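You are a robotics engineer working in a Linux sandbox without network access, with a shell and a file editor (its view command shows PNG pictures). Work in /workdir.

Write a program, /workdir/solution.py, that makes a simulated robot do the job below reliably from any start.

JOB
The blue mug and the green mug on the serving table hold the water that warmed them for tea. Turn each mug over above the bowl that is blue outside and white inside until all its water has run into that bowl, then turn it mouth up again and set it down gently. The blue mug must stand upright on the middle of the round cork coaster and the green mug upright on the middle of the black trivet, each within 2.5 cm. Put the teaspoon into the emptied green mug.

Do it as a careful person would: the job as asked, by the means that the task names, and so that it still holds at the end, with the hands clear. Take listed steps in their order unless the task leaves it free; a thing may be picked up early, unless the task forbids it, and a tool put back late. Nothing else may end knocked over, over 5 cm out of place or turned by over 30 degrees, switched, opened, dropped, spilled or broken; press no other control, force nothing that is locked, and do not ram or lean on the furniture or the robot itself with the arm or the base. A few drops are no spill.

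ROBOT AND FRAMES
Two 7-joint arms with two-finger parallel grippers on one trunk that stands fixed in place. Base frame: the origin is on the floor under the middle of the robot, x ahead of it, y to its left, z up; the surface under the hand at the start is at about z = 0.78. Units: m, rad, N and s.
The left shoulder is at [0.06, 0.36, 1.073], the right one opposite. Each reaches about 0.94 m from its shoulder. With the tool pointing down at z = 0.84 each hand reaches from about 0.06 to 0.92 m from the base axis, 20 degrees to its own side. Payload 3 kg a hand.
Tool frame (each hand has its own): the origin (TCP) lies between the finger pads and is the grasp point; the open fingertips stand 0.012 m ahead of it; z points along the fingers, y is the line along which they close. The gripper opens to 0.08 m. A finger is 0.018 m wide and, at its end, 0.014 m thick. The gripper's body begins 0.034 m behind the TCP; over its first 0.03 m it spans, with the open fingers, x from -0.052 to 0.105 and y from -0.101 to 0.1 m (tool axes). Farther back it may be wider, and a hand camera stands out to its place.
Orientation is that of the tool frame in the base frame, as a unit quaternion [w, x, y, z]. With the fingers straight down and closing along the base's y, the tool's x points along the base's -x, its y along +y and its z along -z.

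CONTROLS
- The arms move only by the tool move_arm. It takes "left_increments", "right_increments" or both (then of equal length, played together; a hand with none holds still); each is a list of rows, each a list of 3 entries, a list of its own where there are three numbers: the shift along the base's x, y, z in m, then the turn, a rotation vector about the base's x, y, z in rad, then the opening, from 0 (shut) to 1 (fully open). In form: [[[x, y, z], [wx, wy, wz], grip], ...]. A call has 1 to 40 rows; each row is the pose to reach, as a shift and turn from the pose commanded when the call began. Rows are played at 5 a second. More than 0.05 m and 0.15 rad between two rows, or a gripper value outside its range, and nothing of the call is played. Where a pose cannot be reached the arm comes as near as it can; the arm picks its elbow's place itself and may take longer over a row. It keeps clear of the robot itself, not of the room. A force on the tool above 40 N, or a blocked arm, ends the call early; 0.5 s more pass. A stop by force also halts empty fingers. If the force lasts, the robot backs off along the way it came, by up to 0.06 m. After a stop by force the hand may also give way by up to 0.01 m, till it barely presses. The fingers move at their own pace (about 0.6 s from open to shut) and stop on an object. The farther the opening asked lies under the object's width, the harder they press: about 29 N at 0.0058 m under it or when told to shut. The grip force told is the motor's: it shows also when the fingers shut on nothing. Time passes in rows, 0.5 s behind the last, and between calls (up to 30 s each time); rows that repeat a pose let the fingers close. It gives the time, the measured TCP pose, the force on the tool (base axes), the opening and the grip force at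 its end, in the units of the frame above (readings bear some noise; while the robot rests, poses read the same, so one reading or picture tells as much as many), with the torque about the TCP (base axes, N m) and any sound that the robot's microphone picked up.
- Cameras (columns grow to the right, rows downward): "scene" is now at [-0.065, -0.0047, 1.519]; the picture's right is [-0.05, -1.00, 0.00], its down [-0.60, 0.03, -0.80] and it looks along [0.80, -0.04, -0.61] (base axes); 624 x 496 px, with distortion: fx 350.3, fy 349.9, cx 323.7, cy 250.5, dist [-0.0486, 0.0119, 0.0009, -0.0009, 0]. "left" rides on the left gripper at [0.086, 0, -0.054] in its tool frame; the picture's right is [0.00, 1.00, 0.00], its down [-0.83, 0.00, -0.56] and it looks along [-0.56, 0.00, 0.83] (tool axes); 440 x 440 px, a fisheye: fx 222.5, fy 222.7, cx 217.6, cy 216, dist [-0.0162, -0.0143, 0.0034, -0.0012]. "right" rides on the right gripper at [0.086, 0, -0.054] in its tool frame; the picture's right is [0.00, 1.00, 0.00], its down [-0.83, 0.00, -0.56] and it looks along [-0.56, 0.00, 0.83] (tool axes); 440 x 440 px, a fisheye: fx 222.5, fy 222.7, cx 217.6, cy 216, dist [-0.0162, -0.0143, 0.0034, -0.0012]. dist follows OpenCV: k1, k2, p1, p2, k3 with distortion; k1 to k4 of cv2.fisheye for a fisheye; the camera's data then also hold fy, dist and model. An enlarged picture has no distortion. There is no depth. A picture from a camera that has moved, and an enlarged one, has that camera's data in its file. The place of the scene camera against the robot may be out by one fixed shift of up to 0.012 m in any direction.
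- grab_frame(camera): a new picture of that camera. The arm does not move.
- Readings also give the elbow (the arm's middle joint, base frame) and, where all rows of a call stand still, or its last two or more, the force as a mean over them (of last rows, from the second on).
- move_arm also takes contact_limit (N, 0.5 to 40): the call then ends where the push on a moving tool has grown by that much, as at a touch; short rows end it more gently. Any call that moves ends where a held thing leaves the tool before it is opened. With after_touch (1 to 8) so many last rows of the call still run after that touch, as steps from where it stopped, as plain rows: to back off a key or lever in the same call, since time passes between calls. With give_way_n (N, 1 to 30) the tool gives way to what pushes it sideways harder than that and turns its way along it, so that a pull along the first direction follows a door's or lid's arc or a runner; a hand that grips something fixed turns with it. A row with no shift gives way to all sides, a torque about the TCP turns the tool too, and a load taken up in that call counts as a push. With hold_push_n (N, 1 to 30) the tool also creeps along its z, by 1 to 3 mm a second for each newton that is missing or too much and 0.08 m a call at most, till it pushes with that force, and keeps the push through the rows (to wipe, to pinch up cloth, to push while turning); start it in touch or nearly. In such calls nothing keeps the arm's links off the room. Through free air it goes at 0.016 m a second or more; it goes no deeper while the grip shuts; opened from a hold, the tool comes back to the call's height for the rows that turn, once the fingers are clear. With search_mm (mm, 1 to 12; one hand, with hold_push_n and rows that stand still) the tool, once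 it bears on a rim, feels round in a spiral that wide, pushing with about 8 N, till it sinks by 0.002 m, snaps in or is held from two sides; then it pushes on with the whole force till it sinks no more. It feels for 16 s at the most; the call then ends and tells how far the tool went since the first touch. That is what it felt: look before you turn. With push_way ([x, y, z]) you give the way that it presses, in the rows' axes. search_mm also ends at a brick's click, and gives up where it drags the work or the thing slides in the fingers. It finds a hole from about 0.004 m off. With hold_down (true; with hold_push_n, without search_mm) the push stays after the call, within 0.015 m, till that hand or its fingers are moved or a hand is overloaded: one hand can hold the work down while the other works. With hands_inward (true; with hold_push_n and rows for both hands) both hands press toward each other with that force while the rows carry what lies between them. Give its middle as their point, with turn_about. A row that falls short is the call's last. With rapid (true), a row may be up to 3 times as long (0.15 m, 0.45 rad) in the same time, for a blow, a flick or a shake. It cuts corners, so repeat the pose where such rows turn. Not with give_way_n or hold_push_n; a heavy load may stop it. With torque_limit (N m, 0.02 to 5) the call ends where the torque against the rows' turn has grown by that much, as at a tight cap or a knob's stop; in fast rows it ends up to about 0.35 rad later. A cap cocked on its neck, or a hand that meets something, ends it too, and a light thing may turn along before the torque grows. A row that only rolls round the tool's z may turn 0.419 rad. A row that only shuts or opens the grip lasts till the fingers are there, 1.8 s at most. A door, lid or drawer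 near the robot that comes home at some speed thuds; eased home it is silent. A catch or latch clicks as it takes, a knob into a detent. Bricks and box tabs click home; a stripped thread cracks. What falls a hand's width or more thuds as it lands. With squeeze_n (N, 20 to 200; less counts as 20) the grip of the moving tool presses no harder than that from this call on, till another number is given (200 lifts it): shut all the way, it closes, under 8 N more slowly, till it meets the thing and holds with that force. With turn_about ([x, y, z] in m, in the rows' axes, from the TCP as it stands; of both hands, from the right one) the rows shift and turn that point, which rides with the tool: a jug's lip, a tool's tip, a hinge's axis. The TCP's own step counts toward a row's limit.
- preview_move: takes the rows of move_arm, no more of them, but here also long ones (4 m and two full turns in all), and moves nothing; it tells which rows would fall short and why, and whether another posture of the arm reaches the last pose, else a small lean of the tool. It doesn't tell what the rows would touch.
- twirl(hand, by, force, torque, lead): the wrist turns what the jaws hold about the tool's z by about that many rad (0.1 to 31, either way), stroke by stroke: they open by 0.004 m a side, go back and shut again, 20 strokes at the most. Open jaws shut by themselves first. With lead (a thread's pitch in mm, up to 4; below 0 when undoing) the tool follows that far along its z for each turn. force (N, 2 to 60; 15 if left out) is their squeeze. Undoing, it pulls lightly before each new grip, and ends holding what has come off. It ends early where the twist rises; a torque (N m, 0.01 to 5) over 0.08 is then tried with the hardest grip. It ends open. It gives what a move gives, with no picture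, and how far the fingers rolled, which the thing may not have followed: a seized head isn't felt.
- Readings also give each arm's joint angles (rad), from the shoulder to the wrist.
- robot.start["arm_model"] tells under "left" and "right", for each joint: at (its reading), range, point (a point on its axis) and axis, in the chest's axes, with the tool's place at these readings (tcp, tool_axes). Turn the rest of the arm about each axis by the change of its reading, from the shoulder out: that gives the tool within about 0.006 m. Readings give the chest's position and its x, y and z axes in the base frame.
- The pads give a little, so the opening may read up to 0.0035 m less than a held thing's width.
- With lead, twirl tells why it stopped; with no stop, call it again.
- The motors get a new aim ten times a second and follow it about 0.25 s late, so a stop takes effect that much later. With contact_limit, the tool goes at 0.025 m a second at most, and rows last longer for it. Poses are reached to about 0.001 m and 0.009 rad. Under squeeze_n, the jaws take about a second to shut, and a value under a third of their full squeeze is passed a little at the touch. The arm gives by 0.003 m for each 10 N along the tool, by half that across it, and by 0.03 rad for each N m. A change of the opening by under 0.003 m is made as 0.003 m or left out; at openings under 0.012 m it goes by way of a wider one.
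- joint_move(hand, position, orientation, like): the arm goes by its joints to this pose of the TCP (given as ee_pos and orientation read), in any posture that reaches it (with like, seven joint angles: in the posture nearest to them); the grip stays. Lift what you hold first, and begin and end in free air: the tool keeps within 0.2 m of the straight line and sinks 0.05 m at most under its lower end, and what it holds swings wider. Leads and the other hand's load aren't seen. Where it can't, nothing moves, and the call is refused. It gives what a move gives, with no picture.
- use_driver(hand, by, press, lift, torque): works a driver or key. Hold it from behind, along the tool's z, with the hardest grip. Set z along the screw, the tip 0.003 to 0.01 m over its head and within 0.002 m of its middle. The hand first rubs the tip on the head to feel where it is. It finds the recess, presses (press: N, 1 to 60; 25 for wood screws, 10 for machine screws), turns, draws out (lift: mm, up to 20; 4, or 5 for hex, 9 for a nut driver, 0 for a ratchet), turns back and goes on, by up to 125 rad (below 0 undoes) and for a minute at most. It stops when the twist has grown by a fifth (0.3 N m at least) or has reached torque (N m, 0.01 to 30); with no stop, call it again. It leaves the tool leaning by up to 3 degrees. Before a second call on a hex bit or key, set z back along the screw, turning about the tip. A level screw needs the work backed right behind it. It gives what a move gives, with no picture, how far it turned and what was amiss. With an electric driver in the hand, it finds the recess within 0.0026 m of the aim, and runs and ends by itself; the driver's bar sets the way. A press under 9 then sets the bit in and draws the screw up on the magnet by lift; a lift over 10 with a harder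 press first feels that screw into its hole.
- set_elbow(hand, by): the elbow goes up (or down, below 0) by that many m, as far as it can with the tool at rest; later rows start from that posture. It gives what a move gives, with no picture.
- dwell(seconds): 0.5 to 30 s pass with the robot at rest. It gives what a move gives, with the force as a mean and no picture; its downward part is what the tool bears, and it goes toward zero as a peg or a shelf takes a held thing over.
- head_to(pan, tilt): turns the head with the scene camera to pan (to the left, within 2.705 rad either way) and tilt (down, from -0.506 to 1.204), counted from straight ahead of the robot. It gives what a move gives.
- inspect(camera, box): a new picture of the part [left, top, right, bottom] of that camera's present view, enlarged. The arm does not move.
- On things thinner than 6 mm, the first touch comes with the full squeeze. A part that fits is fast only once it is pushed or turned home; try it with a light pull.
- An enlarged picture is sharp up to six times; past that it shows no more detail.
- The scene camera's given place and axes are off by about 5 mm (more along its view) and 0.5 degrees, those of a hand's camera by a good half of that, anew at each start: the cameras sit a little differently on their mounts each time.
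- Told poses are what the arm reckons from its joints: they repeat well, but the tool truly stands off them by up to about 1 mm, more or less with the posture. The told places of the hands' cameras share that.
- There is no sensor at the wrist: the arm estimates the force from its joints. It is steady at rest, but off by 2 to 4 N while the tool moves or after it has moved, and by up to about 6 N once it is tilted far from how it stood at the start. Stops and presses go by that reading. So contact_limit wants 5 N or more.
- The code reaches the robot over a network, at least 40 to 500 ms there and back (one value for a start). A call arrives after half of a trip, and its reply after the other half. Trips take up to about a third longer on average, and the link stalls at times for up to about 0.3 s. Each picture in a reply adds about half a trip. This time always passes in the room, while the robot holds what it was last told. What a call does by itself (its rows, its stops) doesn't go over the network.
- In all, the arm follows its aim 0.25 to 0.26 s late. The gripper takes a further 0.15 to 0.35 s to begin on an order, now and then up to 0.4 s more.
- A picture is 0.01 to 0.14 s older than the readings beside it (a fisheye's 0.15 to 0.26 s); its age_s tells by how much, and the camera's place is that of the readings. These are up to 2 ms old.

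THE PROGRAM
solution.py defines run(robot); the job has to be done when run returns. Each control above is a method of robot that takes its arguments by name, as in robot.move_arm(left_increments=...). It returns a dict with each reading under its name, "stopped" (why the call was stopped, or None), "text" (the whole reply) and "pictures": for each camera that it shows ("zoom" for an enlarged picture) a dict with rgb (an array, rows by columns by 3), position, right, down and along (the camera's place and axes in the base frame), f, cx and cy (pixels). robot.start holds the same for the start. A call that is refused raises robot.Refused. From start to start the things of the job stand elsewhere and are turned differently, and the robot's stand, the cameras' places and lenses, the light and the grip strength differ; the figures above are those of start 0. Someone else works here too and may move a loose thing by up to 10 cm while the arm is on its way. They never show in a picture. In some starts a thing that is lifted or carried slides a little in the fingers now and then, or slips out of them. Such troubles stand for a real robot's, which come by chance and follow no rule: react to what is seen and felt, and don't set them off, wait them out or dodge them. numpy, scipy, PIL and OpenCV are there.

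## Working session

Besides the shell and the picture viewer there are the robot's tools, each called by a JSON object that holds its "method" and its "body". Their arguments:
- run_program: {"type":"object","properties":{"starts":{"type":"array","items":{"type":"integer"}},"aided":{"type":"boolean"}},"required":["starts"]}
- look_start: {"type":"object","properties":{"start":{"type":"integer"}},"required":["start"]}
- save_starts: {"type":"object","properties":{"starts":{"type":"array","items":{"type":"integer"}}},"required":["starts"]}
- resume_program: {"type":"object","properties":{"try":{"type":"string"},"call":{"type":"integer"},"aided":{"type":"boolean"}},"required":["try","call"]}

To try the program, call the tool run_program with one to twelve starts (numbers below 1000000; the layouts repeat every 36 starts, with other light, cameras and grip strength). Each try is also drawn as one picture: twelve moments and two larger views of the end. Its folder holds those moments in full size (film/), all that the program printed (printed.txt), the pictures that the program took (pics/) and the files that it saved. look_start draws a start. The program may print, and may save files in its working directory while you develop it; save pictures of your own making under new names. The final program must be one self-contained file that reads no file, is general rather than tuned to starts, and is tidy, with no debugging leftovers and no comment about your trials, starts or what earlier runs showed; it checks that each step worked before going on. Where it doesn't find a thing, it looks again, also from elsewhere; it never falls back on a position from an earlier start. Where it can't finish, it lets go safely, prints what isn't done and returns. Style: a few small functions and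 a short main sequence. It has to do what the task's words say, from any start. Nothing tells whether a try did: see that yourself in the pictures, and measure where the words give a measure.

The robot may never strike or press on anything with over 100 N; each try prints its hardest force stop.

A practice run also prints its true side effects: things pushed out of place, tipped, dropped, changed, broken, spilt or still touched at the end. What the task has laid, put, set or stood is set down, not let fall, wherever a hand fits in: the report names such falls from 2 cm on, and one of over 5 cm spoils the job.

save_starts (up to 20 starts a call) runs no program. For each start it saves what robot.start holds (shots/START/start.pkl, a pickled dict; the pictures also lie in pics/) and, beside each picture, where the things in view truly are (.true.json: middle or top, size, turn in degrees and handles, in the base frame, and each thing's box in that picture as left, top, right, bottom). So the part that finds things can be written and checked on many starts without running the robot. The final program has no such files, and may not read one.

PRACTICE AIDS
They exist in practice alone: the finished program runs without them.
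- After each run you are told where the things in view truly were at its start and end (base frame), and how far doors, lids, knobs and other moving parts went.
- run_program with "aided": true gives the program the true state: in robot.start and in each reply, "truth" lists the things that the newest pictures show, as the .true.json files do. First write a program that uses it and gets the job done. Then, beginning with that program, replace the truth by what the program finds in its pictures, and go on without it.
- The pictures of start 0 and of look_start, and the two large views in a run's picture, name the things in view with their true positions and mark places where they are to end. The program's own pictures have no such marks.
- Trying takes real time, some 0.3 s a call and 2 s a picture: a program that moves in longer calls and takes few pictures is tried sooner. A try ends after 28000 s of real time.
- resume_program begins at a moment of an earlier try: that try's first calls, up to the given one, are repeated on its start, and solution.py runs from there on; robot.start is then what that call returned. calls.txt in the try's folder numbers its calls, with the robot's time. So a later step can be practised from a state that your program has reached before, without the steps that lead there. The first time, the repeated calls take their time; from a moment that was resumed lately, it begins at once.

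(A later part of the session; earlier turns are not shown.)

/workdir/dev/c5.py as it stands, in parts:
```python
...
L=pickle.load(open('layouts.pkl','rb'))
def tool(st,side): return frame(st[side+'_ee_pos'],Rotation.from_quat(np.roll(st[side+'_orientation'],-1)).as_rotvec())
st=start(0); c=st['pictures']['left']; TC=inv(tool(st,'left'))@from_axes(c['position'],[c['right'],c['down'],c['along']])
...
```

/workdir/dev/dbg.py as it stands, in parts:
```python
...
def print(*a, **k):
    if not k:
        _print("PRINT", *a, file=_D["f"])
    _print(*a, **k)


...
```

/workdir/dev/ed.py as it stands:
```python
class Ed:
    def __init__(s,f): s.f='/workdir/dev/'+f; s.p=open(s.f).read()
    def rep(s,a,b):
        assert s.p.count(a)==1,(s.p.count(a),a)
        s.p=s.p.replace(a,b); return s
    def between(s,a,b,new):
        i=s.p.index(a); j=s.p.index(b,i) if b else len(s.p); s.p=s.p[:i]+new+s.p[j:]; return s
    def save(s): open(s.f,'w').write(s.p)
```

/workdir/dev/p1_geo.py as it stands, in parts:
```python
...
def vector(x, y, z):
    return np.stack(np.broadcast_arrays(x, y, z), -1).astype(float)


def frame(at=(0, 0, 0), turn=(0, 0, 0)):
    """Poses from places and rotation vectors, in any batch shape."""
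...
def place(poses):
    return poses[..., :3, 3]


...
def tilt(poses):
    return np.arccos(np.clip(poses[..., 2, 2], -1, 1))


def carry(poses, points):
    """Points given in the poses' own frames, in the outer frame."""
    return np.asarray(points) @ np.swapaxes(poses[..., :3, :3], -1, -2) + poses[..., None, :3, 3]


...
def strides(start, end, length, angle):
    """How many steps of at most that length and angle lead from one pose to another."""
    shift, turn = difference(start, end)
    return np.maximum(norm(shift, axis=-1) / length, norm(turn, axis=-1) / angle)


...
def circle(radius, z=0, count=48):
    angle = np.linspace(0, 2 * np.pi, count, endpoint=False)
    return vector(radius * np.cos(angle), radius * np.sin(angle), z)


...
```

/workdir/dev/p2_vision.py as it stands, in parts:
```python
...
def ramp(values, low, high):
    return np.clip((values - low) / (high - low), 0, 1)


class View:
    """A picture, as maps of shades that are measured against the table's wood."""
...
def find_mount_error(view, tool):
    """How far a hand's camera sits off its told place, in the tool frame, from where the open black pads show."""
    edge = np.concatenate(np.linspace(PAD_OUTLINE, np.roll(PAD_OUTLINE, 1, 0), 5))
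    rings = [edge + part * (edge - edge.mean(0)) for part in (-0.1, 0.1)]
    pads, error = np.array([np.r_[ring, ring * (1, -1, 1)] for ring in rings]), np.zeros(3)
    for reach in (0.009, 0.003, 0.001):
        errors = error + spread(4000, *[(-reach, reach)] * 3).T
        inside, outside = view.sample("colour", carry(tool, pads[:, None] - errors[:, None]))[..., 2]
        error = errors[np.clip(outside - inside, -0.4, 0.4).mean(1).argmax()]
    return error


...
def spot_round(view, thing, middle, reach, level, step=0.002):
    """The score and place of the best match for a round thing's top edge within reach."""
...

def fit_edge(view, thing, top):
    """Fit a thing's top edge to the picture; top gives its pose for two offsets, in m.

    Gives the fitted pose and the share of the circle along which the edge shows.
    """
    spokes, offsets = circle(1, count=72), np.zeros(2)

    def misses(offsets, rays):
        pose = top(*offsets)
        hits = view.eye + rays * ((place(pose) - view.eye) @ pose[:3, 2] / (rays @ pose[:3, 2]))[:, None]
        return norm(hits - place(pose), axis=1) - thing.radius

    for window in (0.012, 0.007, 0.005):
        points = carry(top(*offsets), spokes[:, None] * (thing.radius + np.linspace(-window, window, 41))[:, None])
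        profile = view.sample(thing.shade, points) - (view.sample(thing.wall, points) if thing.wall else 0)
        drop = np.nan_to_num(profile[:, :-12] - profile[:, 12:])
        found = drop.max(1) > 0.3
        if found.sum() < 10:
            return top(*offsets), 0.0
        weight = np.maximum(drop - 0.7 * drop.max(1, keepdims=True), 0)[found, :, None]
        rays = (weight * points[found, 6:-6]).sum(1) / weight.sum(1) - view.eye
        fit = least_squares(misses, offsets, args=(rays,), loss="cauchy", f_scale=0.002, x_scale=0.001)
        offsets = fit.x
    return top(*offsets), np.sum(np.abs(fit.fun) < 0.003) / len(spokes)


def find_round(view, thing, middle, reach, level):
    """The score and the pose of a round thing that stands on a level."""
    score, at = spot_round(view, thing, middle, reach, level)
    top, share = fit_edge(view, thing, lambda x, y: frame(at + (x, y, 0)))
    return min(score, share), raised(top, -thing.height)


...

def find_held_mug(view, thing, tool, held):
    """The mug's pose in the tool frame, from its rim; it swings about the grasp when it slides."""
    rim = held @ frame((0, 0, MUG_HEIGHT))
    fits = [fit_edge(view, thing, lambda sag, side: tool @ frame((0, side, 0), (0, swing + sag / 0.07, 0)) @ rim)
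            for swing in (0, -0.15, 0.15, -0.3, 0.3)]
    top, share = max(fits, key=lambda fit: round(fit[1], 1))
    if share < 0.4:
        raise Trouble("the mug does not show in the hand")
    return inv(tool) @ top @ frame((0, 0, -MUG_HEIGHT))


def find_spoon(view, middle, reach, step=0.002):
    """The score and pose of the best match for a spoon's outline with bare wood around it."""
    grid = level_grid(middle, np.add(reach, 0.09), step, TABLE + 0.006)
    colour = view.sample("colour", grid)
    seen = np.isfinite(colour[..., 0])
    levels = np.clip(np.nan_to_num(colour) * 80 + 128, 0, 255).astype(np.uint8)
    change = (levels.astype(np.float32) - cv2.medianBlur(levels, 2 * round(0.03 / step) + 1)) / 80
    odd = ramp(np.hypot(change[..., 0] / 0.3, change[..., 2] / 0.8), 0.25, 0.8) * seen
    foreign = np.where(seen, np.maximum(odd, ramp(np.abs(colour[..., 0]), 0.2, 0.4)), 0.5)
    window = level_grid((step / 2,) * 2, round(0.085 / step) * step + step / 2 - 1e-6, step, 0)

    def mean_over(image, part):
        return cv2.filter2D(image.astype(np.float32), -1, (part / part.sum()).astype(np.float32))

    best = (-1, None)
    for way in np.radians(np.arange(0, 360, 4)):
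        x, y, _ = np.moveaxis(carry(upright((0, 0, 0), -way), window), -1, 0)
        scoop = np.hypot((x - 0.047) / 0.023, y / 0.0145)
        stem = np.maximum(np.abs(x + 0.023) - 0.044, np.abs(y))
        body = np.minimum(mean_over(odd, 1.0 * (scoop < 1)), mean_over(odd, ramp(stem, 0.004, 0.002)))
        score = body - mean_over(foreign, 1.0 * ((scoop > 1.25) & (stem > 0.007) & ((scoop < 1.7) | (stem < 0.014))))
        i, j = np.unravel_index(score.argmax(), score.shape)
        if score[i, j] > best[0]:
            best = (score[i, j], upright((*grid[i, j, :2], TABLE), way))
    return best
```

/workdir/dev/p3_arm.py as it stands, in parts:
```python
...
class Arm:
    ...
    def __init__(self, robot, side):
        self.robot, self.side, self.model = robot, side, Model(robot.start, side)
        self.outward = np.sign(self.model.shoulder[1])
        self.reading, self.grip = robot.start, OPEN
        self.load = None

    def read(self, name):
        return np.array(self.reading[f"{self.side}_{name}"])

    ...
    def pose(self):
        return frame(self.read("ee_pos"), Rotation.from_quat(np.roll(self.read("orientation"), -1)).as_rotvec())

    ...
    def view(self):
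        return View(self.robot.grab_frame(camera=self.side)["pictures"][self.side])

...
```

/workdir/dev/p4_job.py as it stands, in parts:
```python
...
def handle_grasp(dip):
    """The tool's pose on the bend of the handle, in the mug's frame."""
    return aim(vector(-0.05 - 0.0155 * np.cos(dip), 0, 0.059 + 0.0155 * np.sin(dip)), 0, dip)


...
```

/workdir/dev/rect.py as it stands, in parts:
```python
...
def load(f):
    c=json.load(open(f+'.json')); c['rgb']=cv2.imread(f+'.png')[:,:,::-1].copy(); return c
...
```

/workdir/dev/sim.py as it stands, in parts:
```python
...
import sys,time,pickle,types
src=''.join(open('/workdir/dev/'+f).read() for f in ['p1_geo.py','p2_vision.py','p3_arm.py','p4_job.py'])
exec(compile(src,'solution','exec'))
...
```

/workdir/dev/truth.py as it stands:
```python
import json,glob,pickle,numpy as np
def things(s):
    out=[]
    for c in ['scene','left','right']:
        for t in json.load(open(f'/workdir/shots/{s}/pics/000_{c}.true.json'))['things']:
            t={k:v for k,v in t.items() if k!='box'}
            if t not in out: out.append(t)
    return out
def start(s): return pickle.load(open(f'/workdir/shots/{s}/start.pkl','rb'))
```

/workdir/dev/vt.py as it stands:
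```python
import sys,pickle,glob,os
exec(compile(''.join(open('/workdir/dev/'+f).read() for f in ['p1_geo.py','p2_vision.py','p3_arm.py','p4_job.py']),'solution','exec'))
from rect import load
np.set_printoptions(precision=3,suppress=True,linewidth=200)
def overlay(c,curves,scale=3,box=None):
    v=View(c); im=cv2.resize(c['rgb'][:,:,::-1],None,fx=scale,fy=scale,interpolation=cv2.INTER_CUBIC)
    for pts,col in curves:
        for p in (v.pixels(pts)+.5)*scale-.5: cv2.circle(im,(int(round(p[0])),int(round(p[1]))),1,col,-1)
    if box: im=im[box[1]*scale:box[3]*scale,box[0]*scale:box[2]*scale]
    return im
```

```bash
cd /workdir/dev && cat e5.py | head -70; for r in 013_start2 014_start2 015_start2 016_start2 017_start2; do echo == $r; cut -c1-170 ../runs/$r/printed.txt | head -24; done; grep held ../runs/012_start2/dbg.txt | cut -c1-150
```

```text
def run(robot):
    np.set_printoptions(precision=1, suppress=True, linewidth=220)
    T = Table(robot)
    for a in T.arms: a.park()
    mugs = sorted([t for t in robot.start["truth"] if t["name"] == "mug"], key=lambda t: -t["centre"][1])
    key = int(round(mugs[0]["centre"][0] * 1000))
    for arm, m, todo in zip(T.arms, mugs, PLAN[key]):
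        try:
            trial(robot, T, arm, m, todo)
        except Exception as e:
            print("ENDED", e)
        arm.load = None; arm.grip = OPEN
        arm.play(np.zeros((4, 3)), np.zeros((4, 3)), squeeze_n=200)
        arm.park()


def trial(robot, T, arm, m, todo):
    def truth():
        r = robot.grab_frame(camera=arm.side)
        return min([t for t in r["truth"] if t["name"] == "mug"], key=lambda t: norm(np.array(t["centre"]) - place(arm.pose)))
    def pose(t):
        y = np.radians(t["yaw"]); return upright((t["centre"][0] - .018 * np.cos(y), t["centre"][1] - .018 * np.sin(y), TABLE), y + np.pi)
    def rel(): return carry(inv(arm.pose), [truth()["centre"]])[0] * 1e3
    def squeeze(n): arm.play(np.zeros((5, 3)), np.zeros((5, 3)), squeeze_n=n)
    mug = home = pose(m)
    G = lambda r, z, dip: aim((-r / 1e3, 0, z / 1e3), 0, np.radians(dip))
    def rolled(g, k): return raised(g, 0.13) @ upright((0, 0, 0), k * arm.outward)
    def options(x):
        g0, g1 = mug @ G(62, 70, min(t[2] for t in todo)), mug @ G(62, 70, max(t[2] for t in todo))
        p = join(backed(g1, .12), g1, g0, raised(g0, .13), rolled(g0, 1.57))
        return np.broadcast_to(p, (len(x),) + p.shape) if np.ndim(x) else p, 0 * x
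    if todo: arm.enter(lambda x: options(np.atleast_1d(x))if np.ndim(x) else options(x), ((0, 1),), np.array([[0, 0, 9, TABLE - .02]]))
    for r, z, dip, mode in todo:
        g = mug @ G(r, z, dip)
        arm.move([backed(g, 0.04), g], 0.7, strict=False)
        arm.grip = 0; squeeze(mode); arm.fingers(0)
        want = carry(inv(G(r, z, dip)), [(-.018, 0, .0475)])[0] * 1e3
        out = [f"op {arm.read('opening')} F {arm.read('gripper_force')}"]
        for path, speed in (([raised(g, 0.02)], .25), ([raised(g, 0.13)], .5), ([rolled(g, 1.57)], .6), ([raised(g, 0.13)], 1)):
            arm.move(path, speed, strict=False)
            d = rel() - want
            out.append(f"{norm(d):.0f}" if norm(d) < 3 else str(d))
            if arm.reading["stopped"]: out.append(arm.reading["stopped"][:60] + str(place(arm.pose) * 1e3)); break
        print(r, z, dip, *out)
        if arm.read("opening") < .002: return
        g = home @ G(r, z, dip)
        arm.move([raised(g, 0.02)], 0.7, strict=False); arm.move([g], 0.15, touch=15)
        arm.fingers(OPEN); arm.move([backed(arm.pose, 0.04)], 0.7, strict=False); t = truth(); mug = pose(t)
        if t["tilt"] > 5: return


PLAN = {739: ([(72, 57, 35, 27), (73, 54, 35, 27), (74, 54, 35, 27), (74, 54, 35, 200), (75, 57, 35, 27), (76, 57, 35, 27), (78, 57, 35, 27)],
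              [(73, 57, 35, 27), (74, 54, 35, 27), (74, 60, 35, 27), (74, 51, 35, 27), (76, 54, 35, 200), (76, 54, 35, 27), (78, 54, 35, 27)]),
        788: ([(69, 57, 35, 200), (69, 57, 35, 200), (72, 57, 35, 200), (72, 57, 35, 27)] + [(69, 57, 35, 200)] * 8,
              [(69, 57, 35, 200)] * 6)}
== 013_start2
71 50 35 side op 0.0139 40:0 40:0 40:0 24:1 24:1 24:1 19:0 [0.2 0.1 0.1]
72 57 35 side op 0.0 31:153 [-140.4   60.9    6.8]
67 50 35 side op 0.0139 40:1 40:1 40:1 24:1 24:1 24:1 20:1 [0.7 0.3 0.3]
68 56 35 side op 0.0139 40:1 40:1 40:1 24:1 24:1 24:1 20:1 [-0.5  0.3 -0.1]
67 61 35 side op 0.0139 40:1 40:1 40:1 24:1 24:1 24:1 20:1 [ 0.3 -0.3 -0.8]
66 67 35 side op 0.014 40:1 40:1 40:1 24:1 25:1 24:1 21:3 [ 0.1 -2.8  0.8]
64 70 35 side op 0.0138 39:1 41:1 40:1 25:1 24:1 24:1 20:1 [-0.1  0.9  0.1]
61 73.5 35 side op 0.014 40:3 40:3 40:3 24:4 24:4 24:4 20:4 [-3.7 -0.3  0.3]
56 75 35 side op 0.0 31:36 [-29.5  -0.1 -21.2]
== 014_start2
69 57 35 op 0.0139 F 39.9 1 1 1 1
69 57 35 op 0.0139 F 40.1 1 1 1 2
72 57 35 op 0.0139 F 40.2 1 1 1 0
72 57 35 op 0.0139 F 24.4 1 2 2 [-2.8  1.5  0.9]
74 54 35 op 0.0139 F 23.8 1 [-141.4  115.1   49.4] stopped in row 10 (left hand): the held thing left the tool;[729.6 175.8 964.1]
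ENDED the arm has no room for that
== 015_start2
69 57 35 op 0.0139 F 40.3 1 3 2 3
69 57 35 op 0.0139 F 40.1 2 1 1 1
72 57 35 op 0.0138 F 40.1 1 0 1 1
72 57 35 op 0.0139 F 24.6 1 1 1 2
69 57 35 op 0.0139 F 39.8 0 1 1 1
69 57 35 op 0.0139 F 39.9 1 1 1 0
69 57 35 op 0.0139 F 39.9 1 1 1 1
69 57 35 op 0.0139 F 39.6 1 0 [-3.4  0.5  1.1] [-4.2  0.7  0.4]
69 57 35 op 0.0139 F 40.2 1 1 1 1
69 57 35 op 0.0139 F 39.6 1 0 1 0
69 57 35 op 0.0139 F 40.5 1 2 2 [-2.8  0.5  1.3]
69 57 35 op 0.0139 F 40.3 0 1 1 1
69 57 35 op 0.0139 F 40.4 [-17.8  -1.3   6.6] [-17.3  -0.3   6.2] [-16.9   0.5   6.8] [-16.8  -0.7   6.4]
69 57 35 op 0.0139 F 39.6 1 3 [-3.1  0.6  1. ] [-3.  -0.4  1. ]
69 57 35 op 0.0139 F 39.9 1 [-104.2    1.    21.8] stopped in row 7 (right hand): the held thing left the tool;[ 610.3 -276.1  934.4]
== 016_start2
dwell 416.2 [ 51.  -0. -11.] 1 z 0.8562 0.0138 40.2 [0.09, 0.37, 0.12] None
up 417.7 [ 50.  -0. -11.] 1 z 0.8691 0.0138 40.4 [0.02, 0.43, -0.13] None
up 419.2 [ 50.   0. -11.] 1 z 0.8809 0.0138 40.4 [0.18, 0.21, 0.23] None
up 421.2 [ 24.   0. -66.] 0 z 0.8928 0.0 31.2 [-0.12, 0.14, 0.05] stopped in row 4 (right hand): the held thing left the tool; the commanded pose is now the measured one
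== 017_start2
side 412.3 [ 45.   1. -29.] 0 z 0.8566 0.014 40.2 [1.0, -2.0, 2.1] None
side 414.1 [ 46.   1. -29.] 0 z 0.8571 0.014 40.4 [-0.3, 0.5, 1.7] None
side 415.8 [ 45.   0. -29.] 0 z 0.8569 0.014 39.8 [-0.3, -2.0, 1.7] None
side 417.5 [ 45.   1. -29.] 0 z 0.857 0.014 40.2 [0.1, 1.7, 2.5] None
up 418.4 [ 44.   1. -31.] 2 z 0.8606 0.014 39.9 [0.3, 0.3, -1.0] None
up 419.4 [ 43.   1. -32.] 5 z 0.8639 0.014 39.8 [-0.1, -0.6, -2.2] None
up 420.3 [ 42.   0. -34.] 7 z 0.8675 0.014 40.2 [0.2, -0.9, -3.0] None
up 421.3 [ 41.   0. -34.] 7 z 0.8729 0.014 39.7 [0.9, 0.0, -2.6] None
up 422.4 [ 42.  -0. -33.] 7 z 0.8764 0.014 39.5 [-0.3, 0.6, -1.6] None
up 423.3 [ 41.   0. -33.] 7 z 0.8802 0.014 40.1 [-0.7, -1.5, -2.8] None
up 424.3 [ 42.   0. -33.] 7 z 0.8848 0.014 39.8 [-0.3, -1.6, -2.0] None
up 425.2 [ 42.   1. -33.] 7 z 0.8883 0.014 39.7 [-0.6, 0.1, -2.1] None
up 426.1 [ 42.   0. -33.] 7 z 0.8923 0.014 39.9 [0.2, -0.7, -1.1] None
up 427.0 [ 41.   1. -33.] 7 z 0.8968 0.014 40.0 [-1.9, -1.8, -1.6] None
up 428.0 [ 41.   1. -33.] 7 z 0.9008 0.014 40.0 [-0.6, -2.0, -3.3] None
up 428.9 [ 42.   1. -33.] 7 z 0.9048 0.014 39.8 [-0.9, -1.7, -2.6] None
up 430.0 [ 41.   1. -33.] 7 z 0.9145 0.014 39.8 [-0.6, -0.9, -1.0] None
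up 430.9 [ 41.   1. -33.] 7 z 0.9247 0.014 40.0 [-1.7, -1.5, -1.2] None
up 431.8 [ 41.   1. -33.] 7 z 0.934 0.014 39.9 [-0.5, -1.1, -3.4] None
up 432.7 [ 41.   1. -33.] 7 z 0.9443 0.014 39.5 [0.2, -0.1, -2.2] None
up 433.7 [ 41.   1. -33.] 7 z 0.954 0.014 40.2 [-1.1, -0.7, -2.8] None
up 434.6 [ 41.   0. -33.] 7 z 0.9648 0.014 39.4 [-1.5, -1.3, -2.6] None
up 435.5 [ 41.   0. -33.] 7 z 0.9741 0.014 39.4 [-1.9, -1.8, -3.1] None
up 436.4 [ 41.   0. -33.] 7 z 0.9841 0.014 40.1 [-0.1, -1.5, -4.0] None
 #18 held blue mug [-30.581   0.048  86.656] dip 26.7 tilt 1 h -0 err [ 0.2  3.3 -0.6] yaw 178.0 tilt 0 z [0.799, 0.895]
 #20 held blue mug [-30.366  -0.402  86.731] dip 26.8 tilt 1 h -0 err [ 0.9  3.1 -1. ] yaw 179.0 tilt 1 z [0.889, 0.985]
 #23 held blue mug [-31.17   -0.367  86.445] dip 26.3 tilt 20 h -8 err [ 1.   2.5 -0.7] yaw 171.0 tilt 20 z [0.883, 1.002]
 #28 held blue mug [-31.453   0.375  86.343] dip 26.1 tilt 1 h 4 err [-0.1  2.6 -0.9] yaw -178.0 tilt 1 z [0.885, 0.981]
 #30 held blue mug [-31.189  -0.369  86.439] dip 26.3 tilt 0 h 3 err [ 0.1  3.  -0.7] yaw -178.0 tilt 1 z [0.895, 0.993]
 #32 held blue mug [-31.282  -0.113  86.405] dip 26.2 tilt 0 h 3 err [-0.1  2.8 -1.1] yaw -178.0 tilt 1 z [0.805, 0.902]
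 #54 held green mug [-13.597  -0.949  91.696] dip 39.9 tilt 2 h -1 err [-2.5  0.4 -1.4] yaw 179.0 tilt 0 z [0.799, 0.894]
 #56 held green mug [-13.328  -0.467  91.735] dip 40.1 tilt 2 h -1 err [-1.3  0.2 -1.3] yaw 179.0 tilt 0 z [0.89, 0.985]
 #61 held green mug [-14.438  -0.745  91.567] dip 39.4 tilt 19 h -14 err [-1.9 -0.2 -0.4] yaw 167.0 tilt 19 z [0.88, 1.004]
 #66 held green mug [-14.097  -1.078  91.62 ] dip 39.6 tilt 0 h -30 err [-1.2  0.2 -0.2] yaw 151.0 tilt 2 z [0.884, 0.982]
 #70 held green mug [-15.591  -1.094  91.378] dip 38.6 tilt 1 h -23 err [-1.7  0.6 -1.3] yaw 157.0 tilt 1 z [0.894, 0.991]
 #72 held green mug [-14.791  -0.851  91.511] dip 39.1 tilt 1 h -23 err [-1.9  0.8 -0.8] yaw 158.0 tilt 2 z [0.817, 0.917]
```

```bash
cd /workdir/dev && python3 - <<'E'
from ed import Ed
Ed('p2_vision.py').rep('for part in (-0.1, 0.1)]','for part in (-0.07, 0.07)]').rep(
'ramp(np.abs(colour[..., 0]), 0.2, 0.4)','ramp(colour[..., 0], 0.25, 0.5)').between('def fit_edge','    def misses','''def fit_edge(view, thing, top, freedoms=2):
    """Fit a thing's top edge to the picture; top gives its pose for so many offsets, in m.

    Gives the fitted pose and the share of the circle along which the edge shows.
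    """
    spokes, offsets = circle(1, count=72), np.zeros(freedoms)

''').rep('return norm(hits - place(pose), axis=1) - thing.radius','return np.r_[0.05 * offsets, norm(hits - place(pose), axis=1) - thing.radius]'
).rep('np.sum(np.abs(fit.fun) < 0.003) / len(spokes)','np.sum(np.abs(fit.fun[freedoms:]) < 0.003) / len(spokes)'
).between('def find_held_mug','    top, share = max','''def find_held_mug(view, thing, tool, held):
    """The mug's pose in the tool frame, from its rim: it may have slid in the fingers, and swung about them."""

    def rim(slide, swing, x, y, z, sag):
        return tool @ frame(turn=(0, swing + sag / 0.05, 0)) @ held @ frame((x, y, z + MUG_HEIGHT - slide))

    fits = [fit_edge(view, thing, partial(rim, slide, swing), 4) for slide in (0, 0.018) for swing in (0, -0.2, 0.2)]
''').save()
Ed('p3_arm.py').rep('''        self.load = None

''','''        self.load = None
        self.mount_error = find_mount_error(View(robot.start["pictures"][side]), self.pose)

''').rep('''        return View(self.robot.grab_frame(camera=self.side)["pictures"][self.side])''','''        return View(self.robot.grab_frame(camera=self.side)["pictures"][self.side], self.pose[:3, :3] @ self.mount_error)''').save()
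Ed('p4_job.py').rep('''    """The tool's pose on the bend of the handle, in the mug's frame."""
    return aim(vector(-0.05 - 0.0155 * np.cos(dip), 0, 0.059 + 0.0155 * np.sin(dip)), 0, dip)''','''    """The tool's pose on the outer bar of the handle, in the mug's frame."""
    return aim((-0.07, 0, 0.055), 0, dip)''').save()
E
cat > c7.py <<'E'
__name__='x'
exec(open('c5.py').read())
import time
for r in ['012_start1','012_start2','012_start3','012_start24']:
    s=int(r.split('start')[1]); st=start(s); E={k:find_mount_error(View(st['pictures'][k]),tool(st,k)) for k in('left','right')}
    for n,_,name,T,before,new,truth,(cam,pic) in pickle.load(open(f'../runs/{r}/log.pkl','rb')):
        if name not in MATS: continue
        t0=time.time(); v=View(pic,T[:3,:3]@E[cam])
        try: h=find_held_mug(v,ROUND[name],T,before)
        except Trouble as e: print(r,n,e); continue
        P=T@h; mid=carry(P,[(-.018,0,.0475)])[0]; t=min([t for t in truth if t['name']=='mug'],key=lambda t:norm(t['centre']-mid))
        # from a wrong prior
        o=[]
        for dz,sw in((.015,0),(0,.3),(.01,-.25)):
            try: h2=find_held_mug(v,ROUND[name],T,frame(turn=(0,sw,0))@before@frame((0,0,dz))); o.append(round(strides(h,h2,.001,.02),1))
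            except Trouble: o.append('x')
        print(r,n,name[0],'err',((mid-t['centre'])*1e3).round(1),f'tilt {np.degrees(tilt(P)):.1f} true',t['tilt'],'tcp',(place(inv(h))*1e3).round(1),*o,f'{(time.time()-t0)/4:.2f}s')
E
python3 c7.py; grep -A1 "find teaspoon" ../runs/012_start[12]/dbg.txt | grep -v "^--" | cut -c1-150 | head -40
```

```text
012_start1 18 b err [ 0.1 -0.7  1.8] tilt 2.5 true 0 tcp [-63.7   0.5  64.8] 0.2 0.1 0.2 0.07s
012_start1 20 b err [ 0.  -0.4  1.8] tilt 2.3 true 0 tcp [-63.5   0.7  65.1] 0.2 2.6 0.1 0.11s
012_start1 25 b err [-0.5 -0.5  1.2] tilt 18.2 true 18 tcp [-63.2   0.4  65.1] 0.9 0.3 0.0 0.07s
012_start1 30 b err [-0.5 -0.1  1.4] tilt 3.2 true 1 tcp [-63.3   0.8  64.9] 0.7 0.4 0.6 0.07s
012_start1 33 b err [37.7 -6.2  0.3] tilt 58.2 true 1 tcp [-42.8   0.8 129.4] 81.4 0.2 81.4 0.08s
012_start1 35 b err [-0.7 -0.1  1.5] tilt 4.5 true 2 tcp [-63.4   1.4  64.6] 0.1 0.0 0.0 0.07s
012_start1 57 g err [ 1.1  0.2 -0.9] tilt 1.3 true 0 tcp [-61.4  -0.2  69. ] 0.0 0.0 0.1 0.08s
012_start1 59 g err [ 1.  -0.7 -0.6] tilt 1.2 true 1 tcp [-61.5  -0.1  68.9] 0.1 0.1 0.1 0.08s
012_start1 62 g err [ 1.3 -0.8 -1.3] tilt 18.8 true 19 tcp [-61.8  -0.2  69.9] 0.1 76.3 0.2 0.09s
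012_start1 67 g err [ 1.1 -1.5 -0.6] tilt 1.5 true 1 tcp [-61.7  -0.5  69.5] 0.0 0.0 0.0 0.08s
012_start1 70 g err [ 2.6 -2.  -2.1] tilt 0.5 true 2 tcp [-62.4  -0.8  72. ] 73.3 74.9 74.0 0.09s
012_start1 72 g err [ 1.5 -1.4 -1.3] tilt 4.4 true 4 tcp [-61.5  -0.4  69.4] 0.1 78.3 0.1 0.08s
012_start2 18 b err [-0.1  1.6  1.4] tilt 1.6 true 0 tcp [-63.6   1.1  64.1] 0.0 0.8 0.0 0.08s
012_start2 20 b err [0.8 1.8 1. ] tilt 1.4 true 1 tcp [-63.8   0.6  64.2] 0.0 0.0 0.1 0.07s
012_start2 23 b err [2.1 0.9 0.1] tilt 20.2 true 20 tcp [-64.8   0.5  66.3] 0.2 0.2 0.3 0.08s
012_start2 28 b err [-0.6  1.   1.1] tilt 0.8 true 1 tcp [-63.2   1.3  63.9] 0.1 0.0 0.2 0.08s
012_start2 30 b err [0.5 1.8 0.4] tilt 0.2 true 1 tcp [-64.1   0.5  64.7] 0.1 0.0 0.0 0.08s
012_start2 32 b err [-0.4  1.3  0.7] tilt 1.0 true 1 tcp [-63.5   0.9  63.8] 0.1 1.6 0.0 0.07s
012_start2 54 g err [ 0.9 -0.1 -1.6] tilt 0.8 true 0 tcp [-64.7  -0.6  70.6] 0.1 0.0 0.1 0.08s
012_start2 56 g err [ 2.  -0.2 -1.5] tilt 0.4 true 0 tcp [-64.5  -0.2  70.8] 0.0 0.1 0.1 0.07s
012_start2 61 g err [ 2.2 -1.8 -2.7] tilt 19.4 true 19 tcp [-64.7  -0.5  73.4] 67.3 0.0 0.2 0.11s
012_start2 66 g err [ 1.5 -1.5 -0.7] tilt 1.0 true 2 tcp [-64.4  -0.7  70.6] 2.2 0.1 0.0 0.07s
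012_start2 70 g err [ 30.9 -13.6  -3. ] tilt 52.8 true 1 tcp [-45.9  -0.9 125.1] 0.5 13.8 66.5 0.08s
012_start2 72 g err [ 0.8 -0.6 -1.5] tilt 2.0 true 2 tcp [-64.1  -0.5  70.9] 0.2 0.1 0.1 0.07s
012_start3 18 b err [ 0.2  0.6 -0.3] tilt 2.4 true 1 tcp [-60.9  -1.1  66.3] 0.1 0.6 0.0 0.08s
012_start3 20 b err [ 1.9  0.  -1.5] tilt 0.5 true 1 tcp [-61.6  -0.9  69.7] 0.0 0.3 0.1 0.08s
012_start3 26 b err [ 0.2  2.4 -1. ] tilt 24.1 true 23 tcp [-58.8  -0.7  67.9] 0.1 3.4 0.4 0.08s
012_start3 29 b err [-0.   1.4 -0.8] tilt 24.7 true 25 tcp [-59.5  -1.   66.6] 1.0 0.0 0.1 0.07s
012_start3 117 g err [ 0.4  1.3 -1.4] tilt 10.1 true 10 tcp [-57.5  -0.4  70.1] 0.8 91.0 0.0 0.09s
012_start3 119 g err [ 1.7  1.1 -2.1] tilt 9.6 true 10 tcp [-58.1  -0.9  70.7] 0.1 0.4 0.1 0.08s
012_start3 124 g err [ 2.2 -0.3 -2.4] tilt 19.7 true 20 tcp [-58.1  -0.5  70.9] 0.1 0.2 0.1 0.09s
012_start3 127 g err [ 1.2  1.  -1.5] tilt 18.9 true 19 tcp [-57.6  -0.8  70. ] 0.0 0.0 0.0 0.08s
012_start24 18 b err [ 0.4 -0.5  0.3] tilt 1.6 true 0 tcp [-63.3   0.8  66. ] 0.2 0.3 0.1 0.07s
012_start24 20 b err [ 1.2 -1.2  0.4] tilt 1.1 true 0 tcp [-63.9   0.3  66.8] 2.0 0.0 0.4 0.08s
012_start24 25 b err [ 0.8 -0.7  1.5] tilt 19.8 true 20 tcp [-62.5   0.1  65.4] 0.3 0.3 0.4 0.11s
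012_start24 30 b err [-0.2 -1.8  1.4] tilt 0.5 true 2 tcp [-61.6   2.8  64.6] 0.9 0.0 0.3 0.07s
012_start24 32 b err [ 0.  -1.5  1.7] tilt 0.6 true 2 tcp [-62.4   2.8  64.5] 1.3 0.0 0.1 0.08s
012_start24 34 b err [ 1.4 -0.4  0.5] tilt 0.5 true 1 tcp [-63.4   2.9  67.1] 0.1 0.0 0.1 0.07s
012_start24 117 g err [ 1.8  0.9 -1.3] tilt 9.4 true 10 tcp [-60.3  -0.9  68.4] 13.8 0.1 5.3 0.09s
012_start24 119 g err [ 2.   0.4 -1.6] tilt 9.5 true 10 tcp [-59.5  -0.8  67.4] 0.0 0.0 0.1 0.07s
012_start24 122 g err [ 2.9  0.2 -0.6] tilt 21.3 true 21 tcp [-60.1  -0.5  68.1] 0.0 0.1 0.1 0.07s
../runs/012_start1/dbg.txt: #7 find teaspoon 0.39 [1.154 0.178 0.78 ] h 4 err [498. 280.  -7.] yaw -170.0 tilt 0 z [0.78, 0.794]
../runs/012_start1/dbg.txt: #7 find teaspoon 0.91 [ 0.652 -0.1    0.78 ] h -168 err [-4.  2. -7.] yaw -170.0 tilt 0 z [0.78, 0.794]
../runs/012_start1/dbg.txt: #7 find teaspoon 0.87 [ 0.652 -0.1    0.78 ] h -168 err [-4.  2. -7.] yaw -170.0 tilt 0 z [0.78, 0.794]
../runs/012_start1/dbg.txt-SURVEY unseen set() ['blue mug 165', 'green mug 352']
../runs/012_start1/dbg.txt: #46 find teaspoon 0.41 [1.16  0.178 0.78 ] h 8 err [504. 280.  -7.] yaw -170.0 tilt 0 z [0.78, 0.794]
../runs/012_start1/dbg.txt: #46 find teaspoon 0.91 [ 0.652 -0.1    0.78 ] h -168 err [-4.  2. -7.] yaw -170.0 tilt 0 z [0.78, 0.794]
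../runs/012_start1/dbg.txt: #46 find teaspoon 0.87 [ 0.652 -0.1    0.78 ] h -168 err [-4.  2. -7.] yaw -170.0 tilt 0 z [0.78, 0.794]
../runs/012_start1/dbg.txt-SURVEY unseen set() ['blue mug 2', 'green mug 352']
../runs/012_start1/dbg.txt: #83 find teaspoon 0.39 [1.16  0.178 0.78 ] h 8 err [504. 280.  -7.] yaw -170.0 tilt 0 z [0.78, 0.794]
../runs/012_start1/dbg.txt: #83 find teaspoon 0.91 [ 0.652 -0.1    0.78 ] h -168 err [-4.  2. -7.] yaw -170.0 tilt 0 z [0.78, 0.794]
../runs/012_start1/dbg.txt: #83 find teaspoon 0.87 [ 0.652 -0.1    0.78 ] h -168 err [-4.  2. -7.] yaw -170.0 tilt 0 z [0.78, 0.794]
../runs/012_start1/dbg.txt-SURVEY unseen set() ['blue mug 2', 'green mug 12']
../runs/012_start1/dbg.txt: #86 find teaspoon 0.94 [ 0.652 -0.104  0.78 ] h -168 err [-4. -2. -7.] yaw -170.0 tilt 0 z [0.78, 0.794]
../runs/012_start1/dbg.txt-  look teaspoon off 4.0 heading -168.0
../runs/012_start1/dbg.txt: #88 find teaspoon 0.82 [ 0.654 -0.106  0.78 ] h -168 err [-2. -4. -7.] yaw -170.0 tilt 0 z [0.78, 0.794]
../runs/012_start1/dbg.txt-  look teaspoon off 2.8 heading -168.0
../runs/012_start1/dbg.txt: #90 find teaspoon 0.67 [ 0.662 -0.104  0.78 ] h -168 err [ 6. -2. -7.] yaw -170.0 tilt 0 z [0.78, 0.794]
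../runs/012_start1/dbg.txt-  look teaspoon off 8.2 heading -168.0
../runs/012_start1/dbg.txt: #99 find teaspoon 0.39 [1.158 0.178 0.78 ] h 8 err [502. 280.  -7.] yaw -170.0 tilt 0 z [0.78, 0.794]
../runs/012_start1/dbg.txt: #99 find teaspoon 0.91 [ 0.652 -0.1    0.78 ] h -168 err [-4.  2. -7.] yaw -170.0 tilt 0 z [0.78, 0.794]
../runs/012_start1/dbg.txt: #99 find teaspoon 0.86 [ 0.652 -0.1    0.78 ] h -168 err [-4.  2. -7.] yaw -170.0 tilt 0 z [0.78, 0.794]
../runs/012_start1/dbg.txt-SURVEY unseen set() ['blue mug 2', 'green mug 12']
../runs/012_start1/dbg.txt: #102 find teaspoon 0.94 [ 0.652 -0.104  0.78 ] h -168 err [-4. -2. -7.] yaw -170.0 tilt 0 z [0.78, 0.794]
../runs/012_start1/dbg.txt-  look teaspoon off 4.0 heading -168.0
../runs/012_start1/dbg.txt: #104 find teaspoon 0.81 [ 0.652 -0.104  0.78 ] h -168 err [-4. -2. -7.] yaw -170.0 tilt 0 z [0.78, 0.794]
../runs/012_start1/dbg.txt-  look teaspoon off 0.0 heading -168.0
../runs/012_start1/dbg.txt: #106 find teaspoon 0.64 [ 0.662 -0.104  0.78 ] h -168 err [ 6. -2. -7.] yaw -170.0 tilt 0 z [0.78, 0.794]
../runs/012_start1/dbg.txt-  look teaspoon off 10.0 heading -168.0
../runs/012_start1/dbg.txt: #115 find teaspoon 0.40 [1.158 0.178 0.78 ] h 8 err [502. 280.  -7.] yaw -170.0 tilt 0 z [0.78, 0.794]
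../runs/012_start1/dbg.txt: #115 find teaspoon 0.91 [ 0.652 -0.1    0.78 ] h -168 err [-4.  2. -7.] yaw -170.0 tilt 0 z [0.78, 0.794]
../runs/012_start1/dbg.txt: #115 find teaspoon 0.87 [ 0.652 -0.1    0.78 ] h -168 err [-4.  2. -7.] yaw -170.0 tilt 0 z [0.78, 0.794]
../runs/012_start1/dbg.txt-SURVEY unseen set() ['blue mug 2', 'green mug 12']
../runs/012_start1/dbg.txt: #118 find teaspoon 0.95 [ 0.654 -0.104  0.78 ] h -168 err [-2. -2. -7.] yaw -170.0 tilt 0 z [0.78, 0.794]
../runs/012_start1/dbg.txt-  look teaspoon off 4.5 heading -168.0
../runs/012_start1/dbg.txt: #120 find teaspoon 0.81 [ 0.654 -0.104  0.78 ] h -168 err [-2. -2. -7.] yaw -170.0 tilt 0 z [0.78, 0.794]
../runs/012_start1/dbg.txt-  look teaspoon off 0.0 heading -168.0
../runs/012_start1/dbg.txt: #122 find teaspoon 0.65 [ 0.662 -0.104  0.78 ] h -168 err [ 6. -2. -7.] yaw -170.0 tilt 0 z [0.78, 0.794]
../runs/012_start1/dbg.txt-  look teaspoon off 8.0 heading -168.0
../runs/012_start1/dbg.txt: #131 find teaspoon 0.40 [1.154 0.178 0.78 ] h 4 err [498. 280.  -7.] yaw -170.0 tilt 0 z [0.78, 0.794]
../runs/012_start1/dbg.txt: #131 find teaspoon 0.91 [ 0.652 -0.1    0.78 ] h -168 err [-4.  2. -7.] yaw -170.0 tilt 0 z [0.78, 0.794]
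```

```bash
cd /workdir/dev && python3 - <<'E'
from ed import Ed
Ed('p2_vision.py').rep('args=(rays,), loss="cauchy", f_scale=0.002, x_scale=0.001)','bounds=(-0.02, 0.02), loss="cauchy", f_scale=0.002, args=(rays,))').save()
E
python3 c7.py | awk '{print $NF, $0}' | grep -E " [1-9][0-9]\.[0-9] [0-9. ]*s$| x " | head; cat > c8.py <<'E'
__name__='x'
exec(open('c5.py').read())
def fr(view, thing, middle, reach, level, k):
    score, at = spot_round(view, thing, middle, reach, level)
    away=(at-view.eye)*(1,1,0); drop=k*thing.height/2
    turn=np.cross(away/norm(away),(0,0,1))*drop/thing.radius
    top, share = fit_edge(view, thing, lambda x, y: frame(at + (x, y, -drop),turn))
    return min(score,share),place(top)[:2]
for r,ks in (('012_start1',(2,8)),('012_start2',(2,8)),('012_start3',(2,)),('012_start24',(2,)),('011_start0',(2,)),('011_start8',(2,)),('010_start15',(2,))):
    s=int(r.split('start')[1]); fs=sorted(glob.glob(f'../runs/{r}/pics/*zoom.png')); tr=np.array(L[s]['trivet'])
    for k in ks:
        if k>=len(fs): continue
        v=View(load(fs[k][:-4])); 
        sc,g=find_round(v,ROUND['green mug'],L[s]['green mug'] if k==2 else tr,.03,TABLE+(k>2)*.018); e=(place(g)[:2]-(L[s]['green mug'] if k==2 else tr))*1e3
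        print(r,k,f'mug {sc:.2f}',e.round(1),*[f'{a:.2f} {((b-tr)*1e3).round(1)}' for a,b in (fr(v,ROUND['trivet'],tr,.03,TABLE,kk) for kk in (0,.5,1))])
E
python3 c8.py; grep -h "find trivet\|find coaster" ../runs/012*/dbg.txt | grep -B0 "err" | awk '{$1="";print}' | cut -c1-80 | sort | uniq | head -0; grep -h -B1 "look trivet\|look coaster\|look bowl" ../runs/012*/dbg.txt | grep find | cut -c1-90; grep -h STOP ../runs/012*/dbg.txt | sed 's/.*STOP//' | cut -c1-90 | sort | uniq -c
```

```text
0.09s 012_start1 70 g err [ 2.6 -2.  -2.1] tilt 0.5 true 2 tcp [-62.4  -0.8  72. ] 0.4 44.5 0.2 0.09s
0.08s 012_start2 70 g err [ 2.9 -1.5 -2.7] tilt 3.5 true 1 tcp [-64.7  -0.8  74.8] 0.7 45.7 10.6 0.08s
0.09s 012_start24 117 g err [ 1.8  0.9 -1.3] tilt 9.4 true 10 tcp [-60.3  -0.9  68.4] 13.8 0.1 5.3 0.09s
012_start1 2 mug 1.00 [-2.6  2.6] 0.87 [-11.1   1.4] 0.85 [-4.2 -4.1] 0.76 [-2.  -5.6]
012_start1 8 mug 1.00 [-1.1 -3.9] 0.79 [-11.5   1.5] 0.75 [-5.  -3.7] 0.57 [ 0.8 -6. ]
012_start2 2 mug 1.00 [-0.6 -4.8] 0.66 [-4.6 -5.7] 0.66 [ 2.4 -1. ] 0.66 [ 2.5 -3.5]
012_start2 8 mug 1.00 [ 6.2 -1.2] 0.60 [-8.7  4.2] 0.60 [ 2.4 -1. ] 0.51 [-6.4 -0.9]
012_start3 2 mug 1.00 [ -0.3 -16.1] 0.80 [-7.3  1.3] 0.80 [ 1.9 -2.7] 0.80 [ 4.9 -4.4]
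012_start24 2 mug 0.90 [-8.4 10.5] 0.80 [-12.6  13.2] 0.80 [-10.8  12.3] 0.74 [-8.8 10.8]
 #25 find bowl 0.48 [0.853 0.024 0.78 ] h 0 err [ -3.2  -4.7 -34. ] yaw 68.0 tilt 0 z [0.7
 #33 find coaster 0.46 [0.661 0.142 0.78 ] h 0 err [-2.6  1.3 -3. ] yaw -94.0 tilt 0 z [0.
 #62 find bowl 0.47 [0.854 0.035 0.78 ] h 0 err [ -1.7   5.7 -34. ] yaw 68.0 tilt 0 z [0.7
 #70 find trivet 0.64 [ 0.656 -0.547  0.78 ] h 0 err [-2.6 -1.8 -9. ] yaw -101.0 tilt 0 z 
 #23 find bowl 0.49 [ 0.904 -0.113  0.78 ] h 0 err [  2.9   2.9 -34. ] yaw -92.0 tilt 0 z 
 #30 find coaster 0.74 [0.662 0.201 0.78 ] h 0 err [ 2.1  3.2 -3. ] yaw 176.0 tilt 0 z [0.
 #61 find bowl 0.51 [ 0.899 -0.115  0.78 ] h 0 err [ -2.4   0.8 -34. ] yaw -92.0 tilt 0 z 
 #70 find trivet 0.54 [ 0.675 -0.519  0.78 ] h 0 err [-1.4  2.3 -9. ] yaw -176.0 tilt 0 z 
 #25 find bowl 0.59 [0.917 0.108 0.78 ] h 0 err [ -0.3  -0.2 -34. ] yaw -179.0 tilt 0 z [0
 #32 find coaster 0.52 [0.749 0.405 0.78 ] h 0 err [-0.4 -0.5 -3. ] yaw -19.0 tilt 0 z [0.
 #122 find bowl 0.51 [0.918 0.111 0.78 ] h 0 err [  0.6   2.7 -34. ] yaw -179.0 tilt 0 z [
 #26 find bowl 0.46 [0.837 0.071 0.78 ] h 0 err [  0.7  -5.3 -34. ] yaw -72.0 tilt 0 z [0.
 #29 find bowl 0.53 [0.834 0.08  0.78 ] h 0 err [ -1.9   3.8 -34. ] yaw -72.0 tilt 0 z [0.
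 #124 find bowl 0.50 [0.834 0.084 0.78 ] h 0 err [ -1.6   9.  -34. ] yaw -73.0 tilt 0 z [0
 #127 find bowl 0.50 [0.835 0.084 0.78 ] h 0 err [ -1.   9. -34.] yaw -73.0 tilt 0 z [0.78
      1  stopped in row 22 (right hand): the held thing left the tool; the commanded pose is now t
      1  stopped in row 24 (right hand): the held thing left the tool; the commanded pose is now t
      1  stopped in row 7 (left hand): the held thing left the tool; the commanded pose is now the
      1  stopped in row 8 (left hand): the force on the tool changed by as much as was asked; the 
      1  stopped in row 8 (right hand): the force on the tool changed by as much as was asked; the
      2  stopped in row 9 (left hand): the force on the tool changed by as much as was asked; the 
      1  stopped in row 9 (right hand): the force on the tool changed by as much as was asked; the
```

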